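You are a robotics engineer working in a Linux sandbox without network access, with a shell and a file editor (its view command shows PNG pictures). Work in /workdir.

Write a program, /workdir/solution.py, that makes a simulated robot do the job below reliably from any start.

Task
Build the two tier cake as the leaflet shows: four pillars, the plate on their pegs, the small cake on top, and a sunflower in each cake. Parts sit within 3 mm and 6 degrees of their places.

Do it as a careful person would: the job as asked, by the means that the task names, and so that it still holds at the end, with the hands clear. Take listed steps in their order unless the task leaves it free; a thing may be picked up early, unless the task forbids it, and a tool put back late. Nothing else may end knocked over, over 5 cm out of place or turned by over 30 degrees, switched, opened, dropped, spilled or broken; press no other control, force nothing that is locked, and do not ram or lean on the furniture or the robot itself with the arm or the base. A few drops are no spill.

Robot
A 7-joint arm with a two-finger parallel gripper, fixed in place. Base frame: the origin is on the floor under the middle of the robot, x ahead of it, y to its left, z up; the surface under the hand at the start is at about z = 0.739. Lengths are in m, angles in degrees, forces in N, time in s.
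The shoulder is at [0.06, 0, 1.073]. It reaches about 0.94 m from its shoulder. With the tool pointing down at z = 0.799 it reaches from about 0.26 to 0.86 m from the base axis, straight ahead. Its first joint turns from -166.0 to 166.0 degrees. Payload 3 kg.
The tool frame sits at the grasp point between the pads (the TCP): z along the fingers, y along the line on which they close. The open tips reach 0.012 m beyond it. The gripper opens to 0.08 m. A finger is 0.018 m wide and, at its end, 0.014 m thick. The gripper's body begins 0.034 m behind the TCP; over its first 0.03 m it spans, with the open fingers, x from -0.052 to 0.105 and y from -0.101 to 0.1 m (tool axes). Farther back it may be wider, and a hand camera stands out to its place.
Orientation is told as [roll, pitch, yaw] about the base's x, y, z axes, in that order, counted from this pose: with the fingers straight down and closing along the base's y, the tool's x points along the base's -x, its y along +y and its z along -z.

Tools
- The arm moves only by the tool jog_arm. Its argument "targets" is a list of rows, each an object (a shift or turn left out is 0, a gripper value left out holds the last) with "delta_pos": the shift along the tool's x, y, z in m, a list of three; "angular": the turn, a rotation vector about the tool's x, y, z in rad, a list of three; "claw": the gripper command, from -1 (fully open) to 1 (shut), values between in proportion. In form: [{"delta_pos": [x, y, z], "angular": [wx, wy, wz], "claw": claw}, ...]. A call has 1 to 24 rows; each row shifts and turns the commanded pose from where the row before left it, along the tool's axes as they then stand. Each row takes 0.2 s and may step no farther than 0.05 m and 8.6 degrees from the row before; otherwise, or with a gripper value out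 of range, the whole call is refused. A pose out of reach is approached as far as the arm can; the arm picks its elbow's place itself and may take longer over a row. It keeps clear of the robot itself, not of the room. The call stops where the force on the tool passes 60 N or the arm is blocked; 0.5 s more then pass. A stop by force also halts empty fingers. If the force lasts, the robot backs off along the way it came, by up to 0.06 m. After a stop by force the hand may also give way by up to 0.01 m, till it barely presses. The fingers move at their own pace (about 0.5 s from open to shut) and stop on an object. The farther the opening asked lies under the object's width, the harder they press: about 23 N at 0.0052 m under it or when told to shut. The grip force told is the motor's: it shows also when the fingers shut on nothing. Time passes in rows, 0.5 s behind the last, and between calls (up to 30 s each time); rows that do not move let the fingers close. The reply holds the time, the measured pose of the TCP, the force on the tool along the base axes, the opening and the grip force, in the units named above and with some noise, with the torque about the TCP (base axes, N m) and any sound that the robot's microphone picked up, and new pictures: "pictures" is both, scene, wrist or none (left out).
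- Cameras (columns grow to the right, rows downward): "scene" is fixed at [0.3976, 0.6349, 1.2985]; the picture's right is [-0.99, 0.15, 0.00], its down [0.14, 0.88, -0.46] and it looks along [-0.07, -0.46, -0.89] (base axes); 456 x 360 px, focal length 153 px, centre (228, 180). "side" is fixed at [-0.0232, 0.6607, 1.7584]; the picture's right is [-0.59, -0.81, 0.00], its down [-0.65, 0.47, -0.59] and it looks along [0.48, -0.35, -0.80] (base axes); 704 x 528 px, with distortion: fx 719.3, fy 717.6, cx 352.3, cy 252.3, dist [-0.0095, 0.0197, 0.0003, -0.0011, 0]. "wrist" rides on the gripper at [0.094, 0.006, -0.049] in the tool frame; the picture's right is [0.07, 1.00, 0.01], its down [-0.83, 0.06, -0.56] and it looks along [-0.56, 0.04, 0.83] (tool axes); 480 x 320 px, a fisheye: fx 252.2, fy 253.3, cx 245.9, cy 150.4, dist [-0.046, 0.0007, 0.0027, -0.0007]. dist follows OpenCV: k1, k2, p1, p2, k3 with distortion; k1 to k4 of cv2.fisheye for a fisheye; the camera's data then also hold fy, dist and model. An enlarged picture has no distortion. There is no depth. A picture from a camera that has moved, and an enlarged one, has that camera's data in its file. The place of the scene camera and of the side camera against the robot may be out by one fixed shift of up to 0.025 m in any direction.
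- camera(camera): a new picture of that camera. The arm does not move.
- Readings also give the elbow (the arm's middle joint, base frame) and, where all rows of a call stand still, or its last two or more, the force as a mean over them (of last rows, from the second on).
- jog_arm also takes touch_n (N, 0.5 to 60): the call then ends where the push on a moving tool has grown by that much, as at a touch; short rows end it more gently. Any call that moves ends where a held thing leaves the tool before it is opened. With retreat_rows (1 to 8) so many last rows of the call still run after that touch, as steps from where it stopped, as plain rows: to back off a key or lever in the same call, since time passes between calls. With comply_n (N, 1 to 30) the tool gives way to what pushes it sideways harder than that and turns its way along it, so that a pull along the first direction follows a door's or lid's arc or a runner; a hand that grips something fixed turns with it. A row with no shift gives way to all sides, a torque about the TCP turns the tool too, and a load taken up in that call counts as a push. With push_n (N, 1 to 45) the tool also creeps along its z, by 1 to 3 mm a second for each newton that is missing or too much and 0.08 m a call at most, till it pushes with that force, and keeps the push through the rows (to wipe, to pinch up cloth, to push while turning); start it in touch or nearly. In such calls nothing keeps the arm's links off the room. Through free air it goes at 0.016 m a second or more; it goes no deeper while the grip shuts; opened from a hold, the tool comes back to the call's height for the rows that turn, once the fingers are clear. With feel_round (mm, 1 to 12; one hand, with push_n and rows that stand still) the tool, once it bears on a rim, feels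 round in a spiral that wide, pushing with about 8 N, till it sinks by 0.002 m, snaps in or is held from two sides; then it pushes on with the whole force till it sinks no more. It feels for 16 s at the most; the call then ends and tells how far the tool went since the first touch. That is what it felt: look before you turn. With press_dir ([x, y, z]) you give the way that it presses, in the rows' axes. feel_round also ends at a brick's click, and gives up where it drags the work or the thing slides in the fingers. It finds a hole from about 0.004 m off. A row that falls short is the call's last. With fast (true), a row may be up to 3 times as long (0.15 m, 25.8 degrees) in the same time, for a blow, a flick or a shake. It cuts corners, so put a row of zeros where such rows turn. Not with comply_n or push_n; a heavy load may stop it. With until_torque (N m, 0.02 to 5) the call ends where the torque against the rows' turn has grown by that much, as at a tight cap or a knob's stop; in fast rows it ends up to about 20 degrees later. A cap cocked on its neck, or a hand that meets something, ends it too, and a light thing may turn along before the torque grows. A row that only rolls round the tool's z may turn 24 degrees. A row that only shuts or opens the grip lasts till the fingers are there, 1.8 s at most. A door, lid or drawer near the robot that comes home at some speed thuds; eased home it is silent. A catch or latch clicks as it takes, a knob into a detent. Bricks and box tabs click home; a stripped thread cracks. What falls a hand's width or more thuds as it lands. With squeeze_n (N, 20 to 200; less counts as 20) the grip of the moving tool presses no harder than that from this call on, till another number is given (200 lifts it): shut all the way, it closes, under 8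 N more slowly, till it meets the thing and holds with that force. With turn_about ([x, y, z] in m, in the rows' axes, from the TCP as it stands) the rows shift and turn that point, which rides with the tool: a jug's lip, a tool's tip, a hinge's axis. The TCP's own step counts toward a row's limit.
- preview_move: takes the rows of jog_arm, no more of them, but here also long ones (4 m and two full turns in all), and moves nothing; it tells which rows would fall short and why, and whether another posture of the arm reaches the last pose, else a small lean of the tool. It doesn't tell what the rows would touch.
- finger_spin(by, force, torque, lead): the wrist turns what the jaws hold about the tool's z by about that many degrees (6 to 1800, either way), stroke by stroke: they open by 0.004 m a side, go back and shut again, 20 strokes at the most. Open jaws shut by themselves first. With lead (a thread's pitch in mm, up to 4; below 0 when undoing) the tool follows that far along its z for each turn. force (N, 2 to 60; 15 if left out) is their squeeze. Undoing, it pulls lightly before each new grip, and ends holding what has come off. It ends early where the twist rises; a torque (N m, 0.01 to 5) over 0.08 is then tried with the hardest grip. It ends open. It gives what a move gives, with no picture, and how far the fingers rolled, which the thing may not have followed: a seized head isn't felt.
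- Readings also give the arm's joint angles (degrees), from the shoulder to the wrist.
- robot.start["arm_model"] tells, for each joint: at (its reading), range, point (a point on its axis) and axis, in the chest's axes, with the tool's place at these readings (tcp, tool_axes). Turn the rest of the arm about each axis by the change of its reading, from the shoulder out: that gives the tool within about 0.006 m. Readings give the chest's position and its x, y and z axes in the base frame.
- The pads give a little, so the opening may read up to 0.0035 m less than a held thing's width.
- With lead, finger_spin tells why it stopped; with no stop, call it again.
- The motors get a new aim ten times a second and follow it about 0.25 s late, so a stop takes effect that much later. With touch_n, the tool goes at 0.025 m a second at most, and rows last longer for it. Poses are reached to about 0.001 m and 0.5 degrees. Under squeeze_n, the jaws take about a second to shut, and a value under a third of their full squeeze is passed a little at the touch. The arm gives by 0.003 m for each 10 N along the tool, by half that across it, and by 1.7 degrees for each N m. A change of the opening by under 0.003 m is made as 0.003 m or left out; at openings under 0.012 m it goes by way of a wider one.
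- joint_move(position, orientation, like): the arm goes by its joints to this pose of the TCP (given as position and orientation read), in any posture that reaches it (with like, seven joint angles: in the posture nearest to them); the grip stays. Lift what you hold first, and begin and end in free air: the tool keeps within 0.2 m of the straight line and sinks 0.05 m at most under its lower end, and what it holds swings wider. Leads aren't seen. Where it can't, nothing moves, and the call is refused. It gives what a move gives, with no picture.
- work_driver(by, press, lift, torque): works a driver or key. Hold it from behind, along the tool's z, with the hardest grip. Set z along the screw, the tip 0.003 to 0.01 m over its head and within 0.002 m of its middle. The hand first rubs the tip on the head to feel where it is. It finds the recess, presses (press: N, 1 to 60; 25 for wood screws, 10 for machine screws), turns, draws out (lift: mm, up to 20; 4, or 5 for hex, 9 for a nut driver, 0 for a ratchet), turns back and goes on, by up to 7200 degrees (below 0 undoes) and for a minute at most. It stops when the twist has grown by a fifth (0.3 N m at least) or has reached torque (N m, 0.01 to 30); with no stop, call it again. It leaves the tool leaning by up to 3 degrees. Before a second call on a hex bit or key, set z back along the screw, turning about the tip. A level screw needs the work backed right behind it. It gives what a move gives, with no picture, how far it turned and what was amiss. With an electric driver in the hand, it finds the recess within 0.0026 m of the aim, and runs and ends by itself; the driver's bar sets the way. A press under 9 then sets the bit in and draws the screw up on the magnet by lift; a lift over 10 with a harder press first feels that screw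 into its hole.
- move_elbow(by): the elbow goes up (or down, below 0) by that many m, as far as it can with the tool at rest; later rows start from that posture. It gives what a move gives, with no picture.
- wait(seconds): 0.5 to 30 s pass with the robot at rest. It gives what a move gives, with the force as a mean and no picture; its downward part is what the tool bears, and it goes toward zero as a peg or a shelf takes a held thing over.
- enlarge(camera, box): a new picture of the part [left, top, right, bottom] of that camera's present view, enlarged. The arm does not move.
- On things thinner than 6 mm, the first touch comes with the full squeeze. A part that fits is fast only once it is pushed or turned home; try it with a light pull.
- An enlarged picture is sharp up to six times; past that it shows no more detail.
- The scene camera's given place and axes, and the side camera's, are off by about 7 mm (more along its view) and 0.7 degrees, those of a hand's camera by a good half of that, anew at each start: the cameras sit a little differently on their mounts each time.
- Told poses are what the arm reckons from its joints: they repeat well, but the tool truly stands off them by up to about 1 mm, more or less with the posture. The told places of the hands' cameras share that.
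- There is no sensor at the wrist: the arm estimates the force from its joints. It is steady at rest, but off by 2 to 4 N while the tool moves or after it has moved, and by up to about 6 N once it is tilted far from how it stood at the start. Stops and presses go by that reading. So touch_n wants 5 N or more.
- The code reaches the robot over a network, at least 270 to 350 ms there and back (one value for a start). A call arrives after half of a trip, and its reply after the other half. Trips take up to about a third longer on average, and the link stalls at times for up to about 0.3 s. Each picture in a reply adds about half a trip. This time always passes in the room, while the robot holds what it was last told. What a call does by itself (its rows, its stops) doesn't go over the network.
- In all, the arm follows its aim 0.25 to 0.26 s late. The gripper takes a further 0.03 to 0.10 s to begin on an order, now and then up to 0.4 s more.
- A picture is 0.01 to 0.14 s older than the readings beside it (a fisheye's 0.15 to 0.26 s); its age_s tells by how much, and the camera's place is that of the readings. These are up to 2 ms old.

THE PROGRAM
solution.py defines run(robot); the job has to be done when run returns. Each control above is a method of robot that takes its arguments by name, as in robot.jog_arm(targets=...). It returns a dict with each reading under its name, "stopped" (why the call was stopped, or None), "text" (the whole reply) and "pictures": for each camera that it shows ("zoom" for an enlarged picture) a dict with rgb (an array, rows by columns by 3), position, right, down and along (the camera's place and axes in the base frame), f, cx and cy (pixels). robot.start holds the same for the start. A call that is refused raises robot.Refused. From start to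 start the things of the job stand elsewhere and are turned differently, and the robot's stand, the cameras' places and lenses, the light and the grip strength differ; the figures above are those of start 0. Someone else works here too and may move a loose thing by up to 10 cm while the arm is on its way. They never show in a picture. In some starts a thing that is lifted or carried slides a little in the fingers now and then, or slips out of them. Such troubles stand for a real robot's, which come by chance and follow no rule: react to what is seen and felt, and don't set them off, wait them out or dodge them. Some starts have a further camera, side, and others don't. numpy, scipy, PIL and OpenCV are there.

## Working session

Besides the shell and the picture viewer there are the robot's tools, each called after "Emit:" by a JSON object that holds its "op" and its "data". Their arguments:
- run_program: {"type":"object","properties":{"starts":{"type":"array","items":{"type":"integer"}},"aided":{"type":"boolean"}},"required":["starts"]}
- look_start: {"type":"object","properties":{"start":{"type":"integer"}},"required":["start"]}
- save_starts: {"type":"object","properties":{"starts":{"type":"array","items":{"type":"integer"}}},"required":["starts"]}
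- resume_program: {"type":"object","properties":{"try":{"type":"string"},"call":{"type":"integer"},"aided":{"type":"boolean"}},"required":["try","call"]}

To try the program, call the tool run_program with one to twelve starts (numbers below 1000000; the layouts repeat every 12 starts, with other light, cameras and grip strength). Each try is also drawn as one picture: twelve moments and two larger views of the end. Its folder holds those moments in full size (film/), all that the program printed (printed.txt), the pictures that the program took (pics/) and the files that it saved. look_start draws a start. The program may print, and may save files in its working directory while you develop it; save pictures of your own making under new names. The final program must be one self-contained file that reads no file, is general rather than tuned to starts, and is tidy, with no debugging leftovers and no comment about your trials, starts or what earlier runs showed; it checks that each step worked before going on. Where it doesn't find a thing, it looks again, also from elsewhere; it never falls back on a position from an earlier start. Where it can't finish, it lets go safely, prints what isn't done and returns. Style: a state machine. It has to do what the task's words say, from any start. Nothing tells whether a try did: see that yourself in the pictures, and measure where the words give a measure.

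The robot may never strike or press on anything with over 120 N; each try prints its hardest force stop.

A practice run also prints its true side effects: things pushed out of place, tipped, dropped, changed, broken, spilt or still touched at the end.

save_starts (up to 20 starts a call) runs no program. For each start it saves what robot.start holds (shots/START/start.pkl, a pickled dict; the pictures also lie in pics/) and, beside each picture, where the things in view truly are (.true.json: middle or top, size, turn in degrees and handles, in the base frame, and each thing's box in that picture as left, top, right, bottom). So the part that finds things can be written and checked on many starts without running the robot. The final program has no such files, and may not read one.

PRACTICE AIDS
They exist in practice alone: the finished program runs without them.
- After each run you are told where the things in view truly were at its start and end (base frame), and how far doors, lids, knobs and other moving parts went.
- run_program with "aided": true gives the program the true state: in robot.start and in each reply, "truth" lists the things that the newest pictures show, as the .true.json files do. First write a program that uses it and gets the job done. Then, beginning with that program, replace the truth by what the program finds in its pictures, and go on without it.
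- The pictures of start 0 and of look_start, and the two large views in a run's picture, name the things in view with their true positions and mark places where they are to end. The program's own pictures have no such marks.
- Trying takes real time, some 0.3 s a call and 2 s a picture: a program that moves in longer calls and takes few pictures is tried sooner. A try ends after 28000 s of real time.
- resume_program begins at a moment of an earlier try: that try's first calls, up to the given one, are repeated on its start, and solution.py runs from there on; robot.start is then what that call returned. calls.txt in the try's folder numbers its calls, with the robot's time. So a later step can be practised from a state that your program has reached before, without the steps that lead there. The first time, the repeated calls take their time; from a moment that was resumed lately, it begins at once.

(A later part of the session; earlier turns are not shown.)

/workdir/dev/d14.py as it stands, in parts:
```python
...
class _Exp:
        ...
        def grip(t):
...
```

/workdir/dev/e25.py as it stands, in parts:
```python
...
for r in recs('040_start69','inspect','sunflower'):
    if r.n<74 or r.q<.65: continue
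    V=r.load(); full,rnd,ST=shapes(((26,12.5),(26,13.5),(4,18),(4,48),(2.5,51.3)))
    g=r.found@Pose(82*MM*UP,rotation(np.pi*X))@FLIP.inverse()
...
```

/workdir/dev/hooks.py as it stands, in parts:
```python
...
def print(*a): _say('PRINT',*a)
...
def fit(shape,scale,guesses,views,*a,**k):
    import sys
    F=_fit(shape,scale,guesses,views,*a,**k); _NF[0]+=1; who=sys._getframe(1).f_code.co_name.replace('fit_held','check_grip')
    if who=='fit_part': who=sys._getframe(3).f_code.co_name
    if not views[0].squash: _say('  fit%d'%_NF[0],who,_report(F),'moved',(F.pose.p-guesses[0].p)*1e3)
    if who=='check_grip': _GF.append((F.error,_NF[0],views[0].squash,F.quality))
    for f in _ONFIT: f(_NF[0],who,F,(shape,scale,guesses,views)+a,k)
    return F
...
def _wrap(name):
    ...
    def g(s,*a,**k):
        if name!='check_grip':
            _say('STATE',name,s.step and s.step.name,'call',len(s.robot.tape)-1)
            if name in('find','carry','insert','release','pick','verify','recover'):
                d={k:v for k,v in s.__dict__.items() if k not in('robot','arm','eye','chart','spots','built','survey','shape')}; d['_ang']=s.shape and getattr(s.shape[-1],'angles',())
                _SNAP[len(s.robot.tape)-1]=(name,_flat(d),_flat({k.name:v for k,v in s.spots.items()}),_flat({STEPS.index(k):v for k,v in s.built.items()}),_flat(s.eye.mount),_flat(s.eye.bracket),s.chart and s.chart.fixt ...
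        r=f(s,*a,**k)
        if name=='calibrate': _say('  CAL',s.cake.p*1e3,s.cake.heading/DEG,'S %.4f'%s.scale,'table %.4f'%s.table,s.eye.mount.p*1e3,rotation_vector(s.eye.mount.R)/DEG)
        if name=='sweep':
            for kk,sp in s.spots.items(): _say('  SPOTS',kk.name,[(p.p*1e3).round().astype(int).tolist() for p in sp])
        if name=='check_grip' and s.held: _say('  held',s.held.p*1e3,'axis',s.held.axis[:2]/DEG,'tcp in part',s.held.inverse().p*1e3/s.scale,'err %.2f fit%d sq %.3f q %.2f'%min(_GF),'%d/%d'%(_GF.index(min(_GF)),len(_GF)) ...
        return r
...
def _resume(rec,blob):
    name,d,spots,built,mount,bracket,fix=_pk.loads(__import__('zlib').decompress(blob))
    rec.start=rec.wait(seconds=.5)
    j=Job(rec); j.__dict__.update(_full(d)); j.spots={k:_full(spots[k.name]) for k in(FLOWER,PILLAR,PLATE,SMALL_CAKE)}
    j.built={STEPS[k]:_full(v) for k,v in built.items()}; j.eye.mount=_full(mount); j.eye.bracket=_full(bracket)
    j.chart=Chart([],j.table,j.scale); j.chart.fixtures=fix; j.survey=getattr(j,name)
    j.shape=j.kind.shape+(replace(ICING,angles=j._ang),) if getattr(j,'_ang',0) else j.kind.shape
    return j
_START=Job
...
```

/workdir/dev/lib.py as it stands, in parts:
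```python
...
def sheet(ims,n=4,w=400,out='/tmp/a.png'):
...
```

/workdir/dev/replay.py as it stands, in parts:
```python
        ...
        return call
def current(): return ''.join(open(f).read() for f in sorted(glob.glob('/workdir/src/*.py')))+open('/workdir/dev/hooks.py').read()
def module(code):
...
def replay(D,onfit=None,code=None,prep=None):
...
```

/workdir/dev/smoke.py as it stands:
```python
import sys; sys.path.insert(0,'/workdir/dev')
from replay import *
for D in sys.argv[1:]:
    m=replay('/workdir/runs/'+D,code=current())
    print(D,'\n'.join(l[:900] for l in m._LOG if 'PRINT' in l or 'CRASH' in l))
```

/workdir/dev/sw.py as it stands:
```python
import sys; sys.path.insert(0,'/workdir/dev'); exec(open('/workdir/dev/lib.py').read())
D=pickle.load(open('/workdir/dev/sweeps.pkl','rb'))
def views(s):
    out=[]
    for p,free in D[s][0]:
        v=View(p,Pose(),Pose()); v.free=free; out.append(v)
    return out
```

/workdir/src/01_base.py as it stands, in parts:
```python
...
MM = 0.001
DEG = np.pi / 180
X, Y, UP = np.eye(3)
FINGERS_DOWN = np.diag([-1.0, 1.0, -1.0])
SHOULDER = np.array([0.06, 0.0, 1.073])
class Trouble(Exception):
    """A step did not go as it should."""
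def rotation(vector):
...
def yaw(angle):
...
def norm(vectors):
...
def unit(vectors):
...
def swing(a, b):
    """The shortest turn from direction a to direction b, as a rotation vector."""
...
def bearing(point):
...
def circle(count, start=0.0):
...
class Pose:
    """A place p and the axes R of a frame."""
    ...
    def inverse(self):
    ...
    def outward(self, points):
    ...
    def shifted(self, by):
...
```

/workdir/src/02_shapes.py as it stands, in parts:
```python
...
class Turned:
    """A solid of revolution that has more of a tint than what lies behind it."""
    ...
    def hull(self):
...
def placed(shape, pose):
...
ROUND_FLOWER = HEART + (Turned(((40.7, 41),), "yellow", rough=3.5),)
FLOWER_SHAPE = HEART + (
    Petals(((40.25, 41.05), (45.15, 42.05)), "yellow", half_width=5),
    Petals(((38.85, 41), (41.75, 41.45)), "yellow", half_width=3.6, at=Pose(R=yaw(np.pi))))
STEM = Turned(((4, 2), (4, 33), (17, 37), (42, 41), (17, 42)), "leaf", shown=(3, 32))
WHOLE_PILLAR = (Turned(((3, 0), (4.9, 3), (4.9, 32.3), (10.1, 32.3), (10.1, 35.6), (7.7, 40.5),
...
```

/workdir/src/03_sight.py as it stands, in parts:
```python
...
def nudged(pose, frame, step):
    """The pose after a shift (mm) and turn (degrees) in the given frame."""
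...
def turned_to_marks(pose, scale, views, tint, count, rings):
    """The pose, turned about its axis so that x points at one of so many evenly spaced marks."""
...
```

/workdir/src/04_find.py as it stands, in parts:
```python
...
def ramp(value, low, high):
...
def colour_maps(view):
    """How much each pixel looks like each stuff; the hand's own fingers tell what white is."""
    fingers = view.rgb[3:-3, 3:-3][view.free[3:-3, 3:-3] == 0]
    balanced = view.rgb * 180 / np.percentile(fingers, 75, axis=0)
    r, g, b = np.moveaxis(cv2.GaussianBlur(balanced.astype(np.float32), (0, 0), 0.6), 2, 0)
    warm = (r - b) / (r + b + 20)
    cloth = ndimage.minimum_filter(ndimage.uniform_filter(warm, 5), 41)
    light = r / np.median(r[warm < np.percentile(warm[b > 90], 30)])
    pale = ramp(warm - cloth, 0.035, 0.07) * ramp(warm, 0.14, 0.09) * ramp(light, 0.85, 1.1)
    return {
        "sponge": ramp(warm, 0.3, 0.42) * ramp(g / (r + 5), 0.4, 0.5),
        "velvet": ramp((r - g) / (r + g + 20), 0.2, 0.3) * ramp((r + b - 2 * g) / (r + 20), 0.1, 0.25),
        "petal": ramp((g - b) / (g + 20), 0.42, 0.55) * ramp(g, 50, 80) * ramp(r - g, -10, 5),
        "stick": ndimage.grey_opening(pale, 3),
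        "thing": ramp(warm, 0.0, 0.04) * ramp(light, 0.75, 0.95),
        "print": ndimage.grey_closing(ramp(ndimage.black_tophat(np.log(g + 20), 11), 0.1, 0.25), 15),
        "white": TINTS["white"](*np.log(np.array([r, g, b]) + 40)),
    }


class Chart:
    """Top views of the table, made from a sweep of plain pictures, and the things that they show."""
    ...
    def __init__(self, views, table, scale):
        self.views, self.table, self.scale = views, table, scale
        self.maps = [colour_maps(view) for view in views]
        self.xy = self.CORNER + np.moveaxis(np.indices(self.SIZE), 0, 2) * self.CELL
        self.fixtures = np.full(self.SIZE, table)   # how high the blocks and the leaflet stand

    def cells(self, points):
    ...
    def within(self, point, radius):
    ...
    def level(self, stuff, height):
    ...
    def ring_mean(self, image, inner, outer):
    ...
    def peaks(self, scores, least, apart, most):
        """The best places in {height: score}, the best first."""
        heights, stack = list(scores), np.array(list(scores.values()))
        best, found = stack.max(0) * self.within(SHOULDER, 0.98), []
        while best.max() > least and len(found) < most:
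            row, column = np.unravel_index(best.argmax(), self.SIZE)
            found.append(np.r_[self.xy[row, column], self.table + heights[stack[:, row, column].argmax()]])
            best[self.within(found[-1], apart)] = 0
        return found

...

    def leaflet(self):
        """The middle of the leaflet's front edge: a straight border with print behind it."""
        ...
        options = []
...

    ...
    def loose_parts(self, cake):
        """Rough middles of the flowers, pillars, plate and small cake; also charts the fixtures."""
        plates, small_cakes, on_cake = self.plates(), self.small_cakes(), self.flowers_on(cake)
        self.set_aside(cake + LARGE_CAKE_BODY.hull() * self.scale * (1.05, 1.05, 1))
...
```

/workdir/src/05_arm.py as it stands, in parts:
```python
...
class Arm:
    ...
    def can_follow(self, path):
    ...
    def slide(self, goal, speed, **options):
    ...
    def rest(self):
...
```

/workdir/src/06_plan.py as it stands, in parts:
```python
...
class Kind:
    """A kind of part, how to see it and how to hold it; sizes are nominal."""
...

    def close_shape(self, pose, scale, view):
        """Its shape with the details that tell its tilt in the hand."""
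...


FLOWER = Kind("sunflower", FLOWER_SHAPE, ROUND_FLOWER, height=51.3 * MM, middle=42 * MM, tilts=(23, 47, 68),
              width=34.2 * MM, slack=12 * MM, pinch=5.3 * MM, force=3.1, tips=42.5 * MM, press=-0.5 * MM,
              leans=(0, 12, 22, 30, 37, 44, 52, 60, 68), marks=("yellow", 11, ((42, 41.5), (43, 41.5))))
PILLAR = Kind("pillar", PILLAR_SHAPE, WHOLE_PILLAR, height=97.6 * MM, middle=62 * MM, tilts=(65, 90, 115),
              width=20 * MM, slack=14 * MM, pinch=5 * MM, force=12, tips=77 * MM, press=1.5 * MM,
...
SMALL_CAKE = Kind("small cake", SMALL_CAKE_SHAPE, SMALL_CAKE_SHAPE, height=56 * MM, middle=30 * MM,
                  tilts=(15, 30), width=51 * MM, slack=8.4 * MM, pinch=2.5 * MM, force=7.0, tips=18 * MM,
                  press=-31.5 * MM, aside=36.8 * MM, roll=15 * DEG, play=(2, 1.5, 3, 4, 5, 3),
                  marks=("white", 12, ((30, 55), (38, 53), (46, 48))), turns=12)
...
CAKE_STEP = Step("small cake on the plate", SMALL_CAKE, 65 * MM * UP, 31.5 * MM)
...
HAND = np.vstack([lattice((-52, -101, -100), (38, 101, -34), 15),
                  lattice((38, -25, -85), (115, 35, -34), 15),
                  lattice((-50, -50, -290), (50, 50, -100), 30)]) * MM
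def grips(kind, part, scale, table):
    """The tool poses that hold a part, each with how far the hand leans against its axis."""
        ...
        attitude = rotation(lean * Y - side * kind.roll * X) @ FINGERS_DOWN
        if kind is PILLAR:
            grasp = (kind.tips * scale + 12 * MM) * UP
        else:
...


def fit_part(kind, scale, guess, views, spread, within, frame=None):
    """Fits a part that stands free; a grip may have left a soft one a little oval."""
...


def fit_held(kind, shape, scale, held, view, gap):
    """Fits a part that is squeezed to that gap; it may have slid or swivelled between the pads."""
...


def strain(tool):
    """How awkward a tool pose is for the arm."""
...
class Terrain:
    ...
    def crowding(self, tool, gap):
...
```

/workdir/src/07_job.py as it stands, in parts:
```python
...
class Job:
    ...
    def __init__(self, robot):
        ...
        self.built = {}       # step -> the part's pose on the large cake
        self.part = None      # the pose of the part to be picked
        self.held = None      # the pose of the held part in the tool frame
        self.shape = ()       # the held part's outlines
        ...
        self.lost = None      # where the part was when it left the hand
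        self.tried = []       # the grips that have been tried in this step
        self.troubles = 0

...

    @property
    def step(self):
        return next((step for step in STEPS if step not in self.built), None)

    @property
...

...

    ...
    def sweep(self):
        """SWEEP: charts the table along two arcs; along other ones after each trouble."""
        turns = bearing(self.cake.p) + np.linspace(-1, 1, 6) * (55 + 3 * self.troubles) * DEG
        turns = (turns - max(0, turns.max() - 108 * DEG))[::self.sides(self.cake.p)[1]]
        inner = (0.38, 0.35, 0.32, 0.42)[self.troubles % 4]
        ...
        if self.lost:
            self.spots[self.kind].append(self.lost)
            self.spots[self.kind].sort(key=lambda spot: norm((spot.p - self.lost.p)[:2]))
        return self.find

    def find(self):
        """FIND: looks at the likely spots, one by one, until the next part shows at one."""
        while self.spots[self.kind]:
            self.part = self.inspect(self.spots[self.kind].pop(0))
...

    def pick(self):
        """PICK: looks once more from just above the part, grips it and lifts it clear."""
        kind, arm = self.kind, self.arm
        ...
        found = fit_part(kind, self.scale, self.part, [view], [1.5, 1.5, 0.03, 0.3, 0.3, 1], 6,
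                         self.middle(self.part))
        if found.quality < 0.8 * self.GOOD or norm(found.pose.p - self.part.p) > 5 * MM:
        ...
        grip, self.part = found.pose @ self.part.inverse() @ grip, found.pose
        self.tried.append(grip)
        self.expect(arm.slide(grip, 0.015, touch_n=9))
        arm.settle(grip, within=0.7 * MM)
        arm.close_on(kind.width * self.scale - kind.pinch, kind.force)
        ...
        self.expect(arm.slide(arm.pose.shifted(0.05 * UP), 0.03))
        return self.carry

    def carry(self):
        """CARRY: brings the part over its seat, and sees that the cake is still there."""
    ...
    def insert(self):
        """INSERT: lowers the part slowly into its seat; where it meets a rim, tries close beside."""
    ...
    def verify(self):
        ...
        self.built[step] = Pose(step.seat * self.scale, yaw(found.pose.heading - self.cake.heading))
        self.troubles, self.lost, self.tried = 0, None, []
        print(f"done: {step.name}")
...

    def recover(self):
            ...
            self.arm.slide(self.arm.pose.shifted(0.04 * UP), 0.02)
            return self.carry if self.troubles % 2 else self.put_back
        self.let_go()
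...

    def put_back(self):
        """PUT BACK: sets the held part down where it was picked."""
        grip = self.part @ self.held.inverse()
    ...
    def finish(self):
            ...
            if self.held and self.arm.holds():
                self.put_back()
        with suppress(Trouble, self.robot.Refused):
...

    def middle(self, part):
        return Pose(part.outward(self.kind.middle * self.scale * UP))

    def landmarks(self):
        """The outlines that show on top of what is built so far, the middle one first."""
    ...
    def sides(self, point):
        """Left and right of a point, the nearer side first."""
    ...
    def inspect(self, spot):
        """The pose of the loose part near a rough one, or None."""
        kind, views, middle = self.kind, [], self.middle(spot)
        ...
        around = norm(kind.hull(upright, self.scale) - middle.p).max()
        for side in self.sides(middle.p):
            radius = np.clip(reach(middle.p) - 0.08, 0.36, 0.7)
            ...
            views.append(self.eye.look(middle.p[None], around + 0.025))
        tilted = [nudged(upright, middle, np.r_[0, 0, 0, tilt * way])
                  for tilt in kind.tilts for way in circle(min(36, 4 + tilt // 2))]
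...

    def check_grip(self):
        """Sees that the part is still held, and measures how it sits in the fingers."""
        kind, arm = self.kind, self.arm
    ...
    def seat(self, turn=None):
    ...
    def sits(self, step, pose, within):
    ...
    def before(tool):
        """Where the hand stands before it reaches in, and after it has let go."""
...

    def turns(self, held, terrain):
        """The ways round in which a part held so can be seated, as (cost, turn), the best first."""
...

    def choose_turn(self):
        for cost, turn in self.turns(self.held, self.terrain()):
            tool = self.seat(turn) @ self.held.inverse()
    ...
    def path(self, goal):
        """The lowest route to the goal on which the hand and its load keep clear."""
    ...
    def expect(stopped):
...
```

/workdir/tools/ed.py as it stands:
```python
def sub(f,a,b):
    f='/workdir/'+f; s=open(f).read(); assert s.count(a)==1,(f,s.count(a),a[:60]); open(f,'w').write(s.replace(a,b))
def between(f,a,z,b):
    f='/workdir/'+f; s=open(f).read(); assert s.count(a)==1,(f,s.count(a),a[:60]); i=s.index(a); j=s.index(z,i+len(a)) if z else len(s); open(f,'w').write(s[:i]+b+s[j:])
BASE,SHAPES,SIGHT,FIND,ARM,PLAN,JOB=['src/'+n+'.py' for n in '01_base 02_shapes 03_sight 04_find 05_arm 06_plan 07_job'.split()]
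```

View /tmp/a.png

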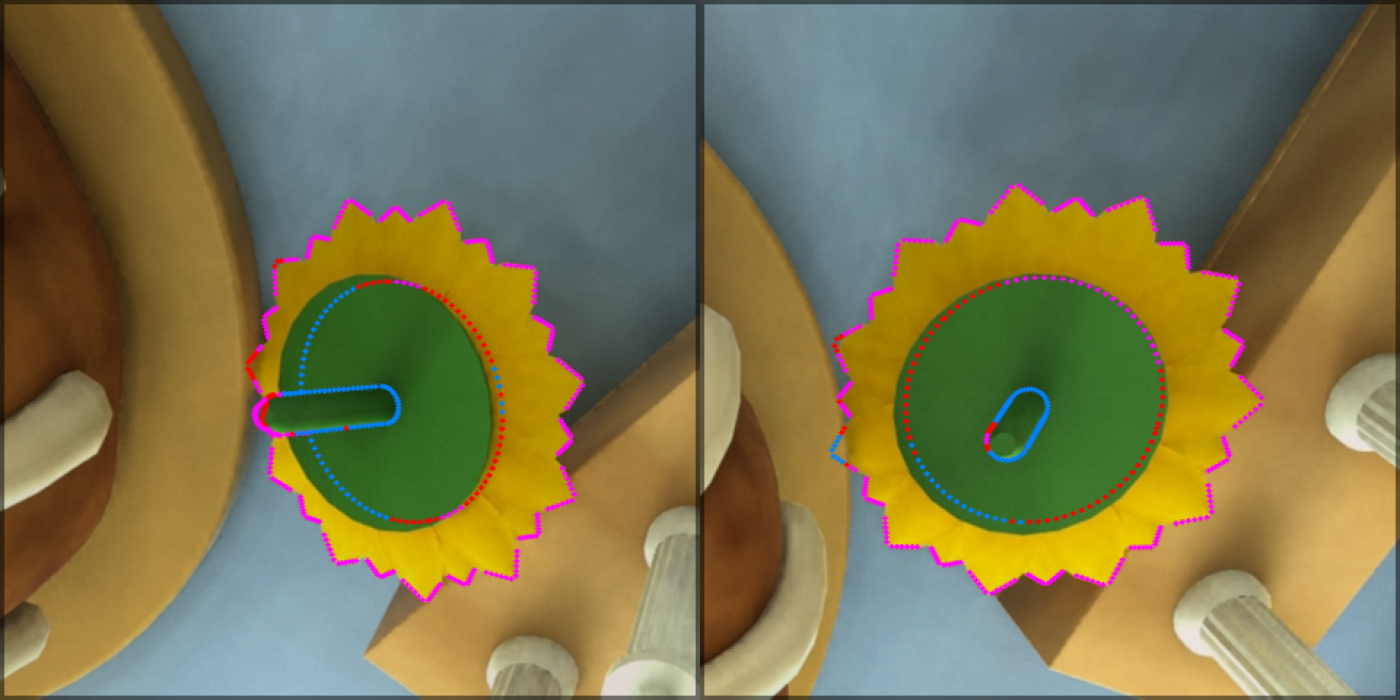

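```bash
cd /workdir && sed -i 's/shapes(((26,12.5),(26,13.5),(4,18),(4,48),(2.5,51.3)))/shapes(((26.6,17),))/; s/if r.n<74 or r.q<.65: continue/if r.n not in(75,156,423): continue/' dev/e25.py && python dev/e25.py
cat > /tmp/e.py <<'E'
exec(open('/workdir/tools/ed.py').read())
sub(FIND,'        "thing": ramp(','        "bare": ramp(warm, -0.02, -0.06),\n        "thing": ramp(')
E
python /tmp/e.py
cat > dev/e26.py <<'E'
exec(open('/workdir/dev/sw.py').read())
ims=[]; K=list(D); print(K)
for s in K[::max(1,len(K)//8)][:8]:
    V=views(s); c=Chart(V,0.739,1.); L=c.level('bare',0.); sc=c.ring_mean(L,0,0.1)
    im=cv2.cvtColor((L*255).astype(np.uint8),cv2.COLOR_GRAY2BGR)
    for p in c.peaks({0:sc*c.within(SHOULDER,.72)},.75,.06,12): cv2.circle(im,tuple(int(x) for x in c.cells(p[None])[0,::-1]),33,(0,0,255),1)
    ims.append(im[::-1,::-1])
sheet(ims,4,380)
E
python dev/e26.py
```

```text
75 0.9728708697032882 q 0.83 p [511.18 294.51 751.49] tilt [30.79 -1.28] hd 11.5 (26.6, 17):0.54/0.57 (40.25, 41.05):0.89/-0.14 (38.85, 41):0.95/-0.14
    [(27.18, 17.83, 176)] mad 0.07
[0.51 0.28 0.77] 30.817143184211726
156 0.9728708697032882 q 0.86 p [511.51 294.62 751.21] tilt [29.14 -4.13] hd 10.4 (26.6, 17):0.57/0.55 (40.25, 41.05):0.91/-0.14 (38.85, 41):0.98/-0.16
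    [(27.15, 17.83, 178)] mad 0.08
[0.51 0.28 0.77] 29.42982779079761
423 0.9728708697032882 q 0.86 p [513.38 295.66 750.5 ] tilt [28.4  -3.61] hd 9.6 (26.6, 17):0.58/0.55 (40.25, 41.05):0.91/-0.14 (38.85, 41):0.98/-0.15
    [(27.16, 17.82, 177)] mad 0.08
[0.51 0.28 0.77] 28.630355936362236
[48, 49, 50, 51, 52, 53, 54, 55, 56, 57, 58, 59]
```

View /tmp/a.png

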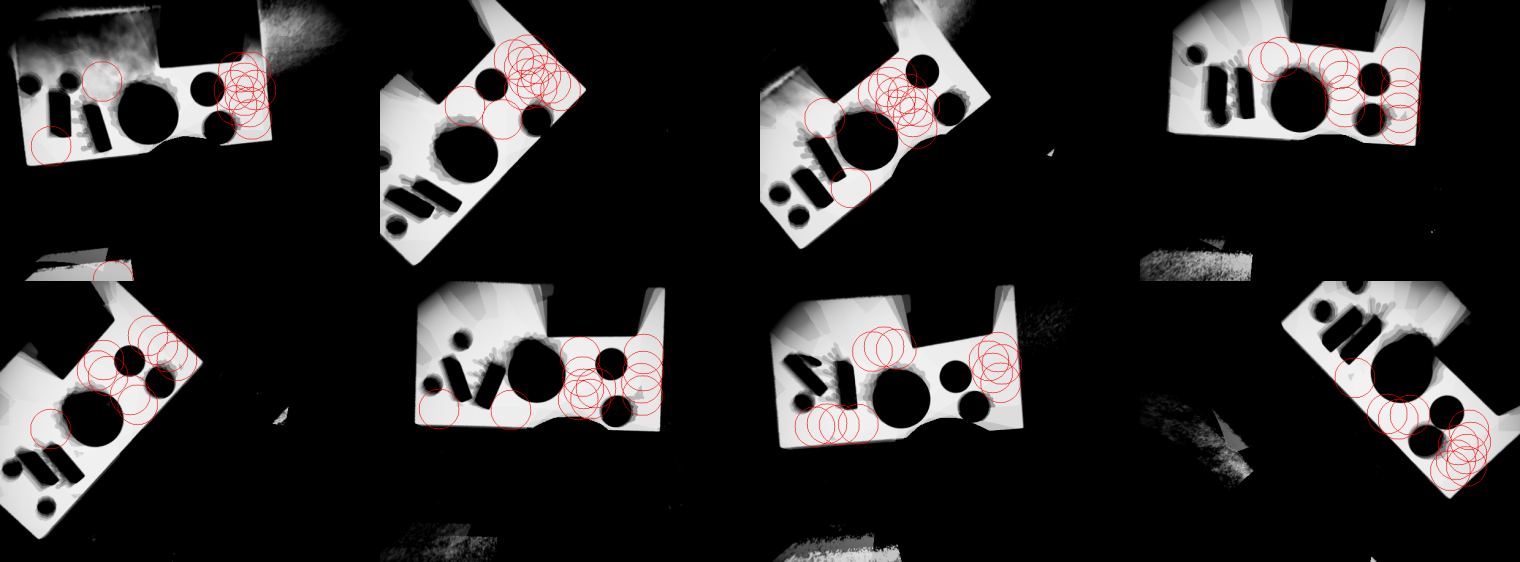

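```bash
cd /workdir && cat > /tmp/e.py <<'E'
exec(open('/workdir/tools/ed.py').read())
sub(SHAPES,'STEM = Turned(','''FLOWER_BACK = (Turned(((27.2, 33.3),), "green"),)
FACE_DOWN = Pose(51.3 * MM * UP, rotation(np.pi * X))
STEM = Turned(''')
sub(FIND,'''        self.fixtures = np.full(self.SIZE, table)   # how high the blocks and the leaflet stand
''','''        self.area = self.within(SHOULDER, 0.98)     # where things are looked for
        self.fixtures = np.full(self.SIZE, table)   # how high the blocks and the leaflet stand
        self.clearings = []                         # the middles of bare patches of the table
''')
sub(FIND,"stack.max(0) * self.within(SHOULDER, 0.98), []","stack.max(0) * self.area, []")
sub(FIND,'''    def leaflet(self):''','''    def bare_patches(self, cake):
        room = ndimage.distance_transform_edt(self.level("bare", 0.0) > 0.4) * self.CELL
        return self.peaks({0.0: room * self.within(SHOULDER, 0.68) * self.within(cake, 0.5)}, 0.06, 0.06, 8)

    def leaflet(self):''')
sub(FIND,'''also charts the fixtures."""
''','''also charts the rest."""
        self.area &= self.within(cake, 0.74)
        self.clearings = self.bare_patches(cake)
''')
sub(PLAN,'''    def close_shape(self''','''    def pivot(self, pose, scale):
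        return Pose(pose.outward(self.middle * scale * UP))

    def close_shape(self''')
sub(PLAN,'''PILLAR = Kind("pillar"''','''OVERTURNED = Kind("overturned sunflower", placed(FLOWER_BACK + FLOWER_SHAPE[1:], FACE_DOWN),
                  placed(FLOWER_BACK + ROUND_FLOWER[1:], FACE_DOWN), height=51.3 * MM, middle=10 * MM,
                  tilts=(23, 47, 68), width=8 * MM, slack=16 * MM, pinch=4 * MM, force=10, tips=31 * MM,
                  press=0.0, leans=(30, 37, 44, 52, 60, 68), marks=("yellow", 11, ((42, 10), (43, 10))))
PILLAR = Kind("pillar"''')
sub(PLAN,"        if kind is PILLAR:\n","        if kind in (PILLAR, OVERTURNED):\n")
sub(PLAN,'''def fit_part(kind''','''def laying_down(held, scale):
    """The lowest tool pose, from a point on the table, that lays an overturned flower on its side."""
    tipped = swing(UP, FINGERS_DOWN @ held.axis)
    tool = Pose(R=rotation(105 * DEG * unit(tipped) - tipped) @ FINGERS_DOWN)
    flower = OVERTURNED.hull(tool @ held, scale)
    lowest = np.vstack([flower, tool.outward(HAND)])[:, 2].min()
    return tool.shifted(-np.r_[flower.mean(0)[:2] / 2, lowest - 2 * MM])


def fit_part(kind''')
sub(PLAN,'''def fit_held(kind''','''def fit_loose(wanted, scale, middle, views):
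    """Fits a part that may lie any way round its rough middle; gives its kind as it lies, and the fit."""
    fits = []
    for kind, fallen in product((wanted, OVERTURNED) if wanted is FLOWER else (wanted,), (False, True)):
        guesses = [middle.shifted(-kind.middle * scale * UP)]
        if fallen:
            guesses = [nudged(guesses[0], middle, np.r_[0, 0, 0, tilt * way])
                       for tilt in kind.tilts for way in circle(min(36, 4 + tilt // 2))]
        pose = fit(kind.round_shape, scale, guesses, views, [20, 20, 20, 8, 8, 5], 24, middle).pose
        if kind.marks:
            pose = turned_to_marks(pose, scale, views, *kind.marks)
        fits.append((kind, fit_part(kind, scale, pose, views, [5, 5, 5, 5, 5, 2], 1, middle)))
        if fits[-1][1].quality > 0.8:
            break
    return max(fits, key=lambda one: one[1].quality)


def fit_held(kind''')
sub(JOB,'''        self.part = None      # the pose of the part to be picked
''','''        self.kind = FLOWER    # the kind of the part to be picked
        self.part = None      # its pose
''')
sub(JOB,'''    @property
    def kind(self):
        return self.step.kind
''','''    @property
    def onward(self):
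        return self.turn_over if self.kind is OVERTURNED else self.carry
''')
sub(JOB,"        self.tried = []       # the grips that have been tried in this step\n","        self.blocked = []     # the grips of this step that the hand did not get to\n")
sub(JOB,"        self.tried.append(grip)\n        self.expect(arm.slide(grip, 0.015, touch_n=9))\n",'''        if arm.slide(grip, 0.015, touch_n=9):
            self.blocked.append(grip)
            raise Trouble(f"the hand met something on its way to the {kind.name}")
''')
sub(JOB,"self.lost, self.tried = 0","self.lost, self.blocked = 0")
sub(JOB,'''        turns = bearing(self.cake.p) + np.linspace(-1, 1, 6) * (55 + 3 * self.troubles) * DEG
''','''        turns = bearing(self.cake.p) + np.linspace(-55, 55, 6 + self.troubles % 3) * DEG
''')
sub(JOB,'''            self.spots[self.kind].append(self.lost)
            self.spots[self.kind].sort(''','''            self.spots[self.step.kind].append(self.lost)
            self.spots[self.step.kind].sort(''')
between(JOB,"        while self.spots[self.kind]:","\n    def pick",'''        spots = self.spots[self.step.kind]
        while spots:
            if self.inspect(spots.pop(0)) and not any(self.sits(step, self.part, 10 * MM) for step in self.built):
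                on_post = self.step is CAKE_STEP and norm(self.part.p - self.seat().p) < 9 * MM
                return self.verify if on_post else self.pick
        raise Trouble(f"no {self.step.kind.name} is in sight")
''')
sub(JOB,"                         self.middle(self.part))","                         kind.pivot(self.part, self.scale))")
sub(JOB,'''0.03))
        return self.carry
''','''0.03))
        return self.onward

    def turn_over(self):
        """TURN OVER: chooses where to lay an overturned flower on its side, so that its heart is free."""
        terrain, laid = self.terrain(), laying_down(self.held, self.scale)
        tools = [Pose(clearing, yaw(angle * DEG)) @ laid
                 for clearing in self.chart.clearings for angle in range(0, 360, 15)]
        self.part = self.best_pose([(self.awkwardness(tool, terrain), tool) for tool in tools]) @ self.held
        return self.set_down
''')
sub(JOB,"return self.carry if self.troubles % 2 else self.put_back","return self.onward if self.troubles % 2 else self.set_down")
sub(JOB,'''    def put_back(self):
        """PUT BACK: sets the held part down where it was picked."""''','''    def set_down(self):
        """SET DOWN: puts the held part where it was picked, or where it is to be turned over."""''')
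sub(JOB,"self.put_back()","self.set_down()")
between(JOB,"    def middle(self, part):","    def landmarks","")
between(JOB,'        """The pose of the loose part near a rough one',"        for side in self.sides(middle.p)",'''        """Looks at a rough pose from two sides; tells whether the next part lies there, and notes how."""
        kind, views = self.step.kind, []
        middle = kind.pivot(spot, self.scale)
        around = norm(kind.hull(spot, self.scale) - middle.p).max()
''')
between(JOB,"        tilted = [nudged(upright","\n    def check_grip",'''        self.kind, found = fit_loose(kind, self.scale, middle, views)
        self.part = found.pose
        return found.quality > self.GOOD
''')
between(JOB,"    def turns(self, held, terrain):","\n    def choose_turn",'''    def awkwardness(self, tool, terrain):
        unlike = [norm(tool.outward(HAND) - grip.outward(HAND)).max() for grip in self.blocked]
        return strain(tool) + terrain.crowding(tool, self.opening) + 4 * ramp(np.array(unlike), 0.1, 0).sum()

    def turns(self, held, terrain):
        """The ways round in which a part held so can be seated, as (cost, turn), the best first."""
        return sorted((self.awkwardness(self.seat(turn) @ held.inverse(), terrain), turn)
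                      for turn in np.linspace(0, 2 * np.pi, self.kind.turns, endpoint=False))

    def best_pose(self, options):
        """Of (cost, tool pose), the cheapest pose that the arm can get to."""
        for cost, tool in sorted(options, key=lambda option: option[0]):
            if cost < np.inf and self.arm.can_follow(self.path(self.before(tool)) + [tool]):
                return tool
        raise Trouble(f"the arm does not reach far enough for the {self.kind.name}")

    def choose_grip(self):
        """The grip that is easiest to take, and to put the part down with."""
        terrain = self.terrain()
        options = [(self.awkwardness(tool, terrain) + 3 * lean ** 2 + lean, tool)
                   for tool, lean in grips(self.kind, self.part, self.scale, self.table)]
        if self.kind is OVERTURNED:
            return self.best_pose([(cost + 500 * laying_down(tool.inverse() @ self.part, self.scale).p[2], tool)
                                   for cost, tool in options])
        return self.best_pose([(cost + 0.5 * self.turns(tool.inverse() @ self.part, terrain)[0][0], tool)
                               for cost, tool in sorted(options, key=lambda option: option[0])[:16]])
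''')
H='dev/hooks.py'
sub(H,"    if who=='fit_part': who=sys._getframe(3).f_code.co_name\n","    if who=='fit_part': who=sys._getframe(3).f_code.co_name\n    who=who.replace('fit_loose','inspect')\n")
sub(H,"'survey','shape')};","'survey','shape','kind')}; d['_over']=s.kind is OVERTURNED;")
sub(H,"s.chart and s.chart.fixtures)","s.chart and (s.chart.fixtures,s.chart.clearings))")
sub(H,"j.chart.fixtures=fix; j.survey","j.chart.fixtures,j.chart.clearings=fix if isinstance(fix,tuple) else (fix,[]); j.kind=OVERTURNED if getattr(j,'_over',0) else j.step.kind; j.survey")
sub(H,"else j.kind.shape\n","else j.kind.shape if j.kind is SMALL_CAKE else j.kind.close_shape(0,0,0)\n")
E
python /tmp/e.py && ./mk && python dev/smoke.py 040_start78 2>&1 | tail -12; cat dev/replay.py; ./mr 040_start69 103
```

```text
040_start78  207.0 PRINT done: sunflower in the large cake
 278.5 PRINT insert: the pillar is not in the hand as it was
 288.3 CRASH Traceback (most recent call last):
  File "sol", line 1524, in run
  File "sol", line 1066, in run
  File "sol", line 1501, in g
  File "sol", line 1121, in sweep
  File "sol", line 835, in look
KeyError: 'wrist'

"""replay(folder, onfit, code=None): runs a try's program again on its recorded replies"""
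import pickle, glob, cv2, sys, types, numpy as np
class Tape:
    offline_tape=True
    class Refused(Exception): pass
    def __init__(s,D):
        s.t=pickle.load(open(D+'/tape.pkl','rb')); s.i=0; s.start=s.t[0][2]
        s.files=[f for f in sorted(glob.glob(D+'/pics/*.png'),key=lambda f:int(f.split('/')[-1].split('_')[0])) if '/000_' not in f]; s.k=0; s.last=s.start
    def __getattr__(s,n):
        def call(**k):
            pic=n in('camera','enlarge')
            if s.i+1>=len(s.t): raise StopIteration
            if not pic and s.t[s.i+1][0]!=n: return s.last if n!='preview_move' else {'text':''}
            s.i+=1
            while pic and s.t[s.i][0] not in('camera','enlarge'):
                s.i+=1
                if s.i>=len(s.t): raise StopIteration
            r=s.t[s.i][2]
            if 'position' in r: s.last=r
            r=dict(r,pictures={a:dict(p) for a,p in r['pictures'].items()})
            for p in r['pictures'].values(): p['rgb']=cv2.imread(s.files[s.k])[...,::-1]; s.k+=1
            return r
        return call
def current(): return ''.join(open(f).read() for f in sorted(glob.glob('/workdir/src/*.py')))+open('/workdir/dev/hooks.py').read()
def module(code):
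    m=types.ModuleType('sol'); sys.modules['sol']=m; exec(compile(code,'sol','exec'),m.__dict__); return m
def replay(D,onfit=None,code=None,prep=None):
    m=module(code or open(D+'/solution.py').read())
    if onfit: m._ONFIT.append(onfit)
    if prep: prep(m)
    m.run(Tape(D)); return m
```

```bash
cd /workdir && grep PRINT runs/040_start78/log.txt | head -4; python - <<'E'
import sys; sys.path.insert(0,'/workdir/dev')
from replay import *
m=replay('/workdir/runs/040_start78',code=current())
L=[l for l in m._LOG if 255<float(l.split()[0])<280]
print('\n'.join(l[:200] for l in L if '#' not in l or 'wait' in l))
E
echo; awk '$1>255 && $1<280' runs/040_start78/log.txt | grep -v jog_ | cut -c1-200
```

```text
 207.0 PRINT done: sunflower in the large cake
 288.3 PRINT done: far pillar
 358.8 PRINT done: left pillar
 434.4 PRINT done: right pillar
 256.3     true white cake pillar [0.473, 0.285, 0.881] yaw 163.0 tilt 0 [0.832, 0.93]
 264.4  #159 wait 0 {'seconds': 0.5} [0.4744, 0.2865, 0.921] [-1.1, 0.6, 37.9] F [-0.2, 0.9, -1.4] gap 0.0188 17.6   j41,-6
 264.4     true white cake pillar [0.474, 0.286, 0.846] yaw 164.0 tilt 0 [0.797, 0.895]
 264.4   fit43 check_grip q 0.59 p [474.54 286.21 797.02] tilt [0.03 0.07] hd -22.0 3:0.60/168 10.1:0.48/27 moved [0.66 0.77 0.54]
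 264.4   fit44 check_grip q 0.59 p [474.54 286.21 797.02] tilt [0.03 0.07] hd -22.0 3:0.60/168 10.1:0.48/27 moved [-31.13 -24.22  -9.82]
 264.4   fit45 check_grip q 0.54 p [473.93 285.58 796.63] tilt [-0.28  0.34] hd -22.0 3:0.56/168 10.1:0.36/27 moved [0.05 0.15 0.14]
 264.4   held [-0.95  1.64 88.08] axis [ 0.56 -1.12] tcp in part [-0.11 -0.03 88.33] err 0.31 fit43 sq 0.000 q 0.59 0/3
 278.5  #173 wait 0 {'seconds': 0.5} [0.4745, 0.2861, 0.8851] [-1.1, 0.6, 37.9] F [2.0, 1.4, -2.2] gap 0.0339 0.1   j40,-5
 278.5   fit46 check_grip q 0.13 p [400.64 290.96 927.68] tilt [ 4.04 -0.08] hd -19.9 3:0.13/78 10.1:0.00/0 moved [0.41 4.48 0.52]
 278.5   fit47 check_grip q 0.21 p [374.66 252.97 934.07] tilt [-21.1   19.53] hd -19.2 3:0.21/119 10.1:0.00/0 moved [-56.19 -59.11  -4.26]
 278.5   fit48 check_grip q 0.01 p [400.22 286.49 927.16] tilt [1.27 0.38] hd -20.0 3:0.01/86 10.1:0.00/0 moved [-0.01  0.01  0.  ]
 278.5   fit49 check_grip q 0.10 p [395.38 296.69 928.68] tilt [6.34 2.56] hd -19.9 3:0.10/18 moved [-4.85 10.22  1.52]
 278.5   fit50 check_grip q 0.07 p [371.02 256.16 937.64] tilt [-20.31  22.91] hd -19.7 3:0.07/42 moved [-59.83 -55.92  -0.68]
 278.5   fit51 check_grip q 0.00 p [400.23 286.48 927.16] tilt [1.26 0.38] hd -20.0 3:0.00/25 moved [ 0. -0. -0.]
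 278.5 PRINT insert: the pillar is not in the hand as it was
 278.5 STATE recover far pillar call 174
 278.5  #175 wait 0 {'seconds': 0.5} [0.4745, 0.2861, 0.8851] [-1.1, 0.6, 37.9] F [2.0, 1.4, -2.2] gap 0.0339 0.1   j40,-5
 278.5  #176 wait 0 {'seconds': 0.5} [0.4745, 0.2861, 0.8851] [-1.1, 0.6, 37.9] F [2.0, 1.4, -2.2] gap 0.0339 0.1   j40,-5

 256.3     true white cake pillar [0.473, 0.285, 0.881] yaw 163.0 tilt 0 [0.832, 0.93]
 270.0     true white cake pillar [0.473, 0.286, 0.857] yaw 164.0 tilt 0 [0.808, 0.906]
 273.4     true white cake pillar [0.474, 0.286, 0.846] yaw 164.0 tilt 0 [0.797, 0.895]
 274.7  #161 wait 0 {'seconds': 0.5} [0.4746, 0.2863, 0.8851] [-1.1, 0.5, 37.9] F [2.0, 3.4, -1.9] gap 0.0188 17.2   j40,-5
 274.7   fit40 check_grip q 0.71 p [474.74 286.29 796.92] tilt [ 0.13 -0.11] hd -22.0 3:0.71/107 moved [0.3  0.42 0.59]
 274.7   held [-1.15  1.59 88.18] axis [ 0.76 -1.08] tcp in part [-0.06  0.06 88.43] err 0.25 fit40 sq 0.000 q 0.71 0/1
 274.7 STATE release far pillar call 162
 278.5  #164 wait 0 {'seconds': 0.5} [0.4745, 0.2861, 0.8851] [-1.1, 0.6, 37.9] F [2.0, 1.4, -2.2] gap 0.0339 0.1   j40,-5
```

```bash
cd /workdir && python - <<'E'
exec(open('/workdir/tools/ed.py').read())
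sub('dev/replay.py',"            if not pic and s.t[s.i+1][0]!=n:","            while n=='wait' and s.i+2<len(s.t) and s.t[s.i+1][0] in('jog_arm','preview_move','joint_move'): s.i+=1\n            if not pic and s.t[s.i+1][0]!=n:")
E
python dev/smoke.py 040_start78 | tail -5; sed -n 100,105p runs/040_start69/calls.txt | cut -c1-120
```

```text
 507.1 PRINT done: near pillar
 594.7 PRINT done: plate on the pillars
 670.7 PRINT done: small cake on the plate
 759.5 PRINT done: sunflower in the small cake
 762.1 PRINT the cake is built
100 172.0 s preview_move
101 175.8 s jog_arm
102 177.2 s wait
103 178.5 s wait
104 179.8 s wait
105 181.1 s wait
```

Emit:
{"op": "resume_program", "data": {"try": "040_start69", "call": 103, "aided": true}}

```text
start 69: the program ran to its end; ended at 1948 s after 995 calls; force stops 0; side effects: none; picture: runs/044_start69/film.png
truly, at the start (base frame, m): large lemon ring cake middle [0.595, 0.14, 0.784], turned -98.0 degrees; white cake pillar middle [0.393, 0.366, 0.79], turned -67.0 degrees; white cake pillar middle [0.443, 0.359, 0.79], turned -132.0 degrees; white cake pillar middle [0.494, 0.351, 0.79], turned 30.0 degrees; white cake pillar middle [0.544, 0.344, 0.79], turned -17.0 degrees; sunflower pick middle [0.376, 0.477, 0.762], turned -104.0 degrees; white separator plate middle [0.636, -0.138, 0.755], turned -81.0 degrees; red velvet top tier middle [0.446, -0.283, 0.794], turned -56.0 degrees; sunflower pick middle [0.695, 0.58, 0.762], turned -8.0 degrees; pillar block middle [0.468, 0.355, 0.756], turned -98.0 degrees
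truly, at the end (base frame, m): large lemon ring cake middle [0.595, 0.14, 0.784], turned -98.0 degrees; white cake pillar middle [0.644, 0.178, 0.846], turned -86.0 degrees; white cake pillar middle [0.557, 0.189, 0.846], turned -155.0 degrees; white cake pillar middle [0.632, 0.092, 0.846], turned -7.0 degrees; white cake pillar middle [0.546, 0.103, 0.846], turned -40.0 degrees; sunflower pick middle [0.595, 0.14, 0.823], turned 42.0 degrees; white separator plate middle [0.595, 0.14, 0.906], turned -7.0 degrees; red velvet top tier middle [0.595, 0.141, 0.921], turned -1.0 degrees; sunflower pick middle [0.788, 0.632, 0.756], turned 56.0 degrees; pillar block middle [0.469, 0.355, 0.756], turned -98.0 degrees
```

```bash
cd /workdir && grep -E 'true sunflower|PRINT|STATE|SPOTS sun|CRASH' runs/044_start69/log.txt | grep -vE 'STATE.*(pillar|plate)' | cut -c1-170 | head -120
```

```text
 179.8 STATE recover sunflower in the large cake call 2
 188.6 STATE sweep sunflower in the large cake call 7
 258.1   SPOTS sunflower [[515, 331, 874], [510, 288, 724], [501, 270, 756], [693, 579, 738]]
 258.1 STATE find sunflower in the large cake call 55
 294.9 STATE pick sunflower in the large cake call 67
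 326.9     true sunflower pick [0.511, 0.282, 0.822] yaw 146.0 tilt 149 [0.771, 0.873]
 326.9 STATE turn_over sunflower in the large cake call 81
 326.9 STATE set_down sunflower in the large cake call 82
 333.0     true sunflower pick [0.49, 0.43, 0.954] yaw 145.0 tilt 105 [0.893, 1.015]
 338.7     true sunflower pick [0.422, 0.577, 0.886] yaw -64.0 tilt 77 [0.83, 0.943]
 345.4     true sunflower pick [0.422, 0.578, 0.848] yaw -64.0 tilt 77 [0.791, 0.904]
 347.5     true sunflower pick [0.423, 0.58, 0.851] yaw -67.0 tilt 76 [0.794, 0.907]
 349.1     true sunflower pick [0.414, 0.563, 0.756] yaw -94.0 tilt 47 [0.701, 0.811]
 353.1 STATE sweep sunflower in the large cake call 90
 428.1   SPOTS sunflower [[434, 602, 858], [426, 579, 738], [693, 579, 738]]
 428.1 STATE find sunflower in the large cake call 139
 466.8 STATE pick sunflower in the large cake call 152
 494.0     true sunflower pick [0.413, 0.563, 0.807] yaw -94.0 tilt 47 [0.752, 0.862]
 494.0 STATE carry sunflower in the large cake call 164
 502.3     true sunflower pick [0.504, 0.469, 0.906] yaw -164.0 tilt 41 [0.859, 0.953]
 507.9     true sunflower pick [0.601, 0.317, 0.901] yaw 112.0 tilt 25 [0.856, 0.947]
 513.5     true sunflower pick [0.644, 0.14, 0.897] yaw 42.0 tilt 1 [0.872, 0.923]
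 516.1     true sunflower pick [0.646, 0.14, 0.896] yaw 46.0 tilt 2 [0.87, 0.923]
 520.3     true sunflower pick [0.595, 0.141, 0.898] yaw 46.0 tilt 2 [0.871, 0.924]
 521.6 STATE insert sunflower in the large cake call 177
 524.0     true sunflower pick [0.595, 0.141, 0.866] yaw 42.0 tilt 1 [0.84, 0.892]
 528.0     true sunflower pick [0.596, 0.141, 0.856] yaw 42.0 tilt 2 [0.83, 0.883]
 533.7     true sunflower pick [0.595, 0.141, 0.832] yaw 42.0 tilt 2 [0.805, 0.859]
 536.5     true sunflower pick [0.595, 0.141, 0.822] yaw 42.0 tilt 1 [0.796, 0.848]
 537.8 STATE release sunflower in the large cake call 185
 544.2 STATE verify sunflower in the large cake call 188
 551.9 PRINT done: sunflower in the large cake
 632.0 PRINT done: far pillar
 705.7 PRINT done: left pillar
 766.4     true sunflower pick [0.596, 0.14, 0.823] yaw 42.0 tilt 0 [0.798, 0.848]
 780.2 PRINT done: right pillar
 863.1 PRINT done: near pillar
 935.9 PRINT done: plate on the pillars
1026.0 PRINT done: small cake on the plate
1026.0 STATE find sunflower in the small cake call 476
1036.5 STATE pick sunflower in the small cake call 483
1061.3     true sunflower pick [0.697, 0.58, 0.762] yaw -8.0 tilt 1 [0.736, 0.788]
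1062.6     true sunflower pick [0.769, 0.641, 0.756] yaw 15.0 tilt 46 [0.7, 0.813]
1063.9     true sunflower pick [0.788, 0.632, 0.756] yaw 56.0 tilt 47 [0.701, 0.811]
1072.2 PRINT pick: the fingers did not meet the sunflower
1072.2 STATE recover sunflower in the small cake call 502
1077.8 STATE sweep sunflower in the small cake call 505
1158.9   SPOTS sunflower [[762, 615, 738]]
1158.9 STATE find sunflower in the small cake call 560
1182.3 PRINT find: no sunflower is in sight
1182.3 STATE recover sunflower in the small cake call 566
1192.7 STATE sweep sunflower in the small cake call 569
1270.3   SPOTS sunflower [[762, 615, 738]]
1270.3 STATE find sunflower in the small cake call 625
1296.5 PRINT find: no sunflower is in sight
1296.5 STATE recover sunflower in the small cake call 631
1303.9 STATE sweep sunflower in the small cake call 633
1369.5   SPOTS sunflower [[762, 615, 738]]
1369.5 STATE find sunflower in the small cake call 677
1390.9 PRINT find: no sunflower is in sight
1390.9 STATE recover sunflower in the small cake call 683
1398.7 STATE sweep sunflower in the small cake call 685
1470.8   SPOTS sunflower [[762, 615, 738]]
1470.8 STATE find sunflower in the small cake call 735
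1494.8 PRINT find: no sunflower is in sight
1494.8 STATE recover sunflower in the small cake call 741
1504.5 STATE sweep sunflower in the small cake call 744
1586.9   SPOTS sunflower [[762, 615, 738]]
1586.9 STATE find sunflower in the small cake call 802
1612.6 PRINT find: no sunflower is in sight
1612.6 STATE recover sunflower in the small cake call 808
1622.6 STATE sweep sunflower in the small cake call 811
1691.4   SPOTS sunflower [[762, 615, 738]]
1691.4 STATE find sunflower in the small cake call 858
1713.1 PRINT find: no sunflower is in sight
1713.1 STATE recover sunflower in the small cake call 864
1723.0 STATE sweep sunflower in the small cake call 867
1800.2   SPOTS sunflower [[762, 615, 738]]
1800.2 STATE find sunflower in the small cake call 920
1823.6 PRINT find: no sunflower is in sight
1823.6 STATE recover sunflower in the small cake call 926
1831.0 STATE sweep sunflower in the small cake call 928
1912.5   SPOTS sunflower [[762, 615, 738]]
1912.5 STATE find sunflower in the small cake call 986
1937.3 PRINT find: no sunflower is in sight
1937.3 STATE finish sunflower in the small cake call 992
1947.7 PRINT not done: sunflower in the small cake
```

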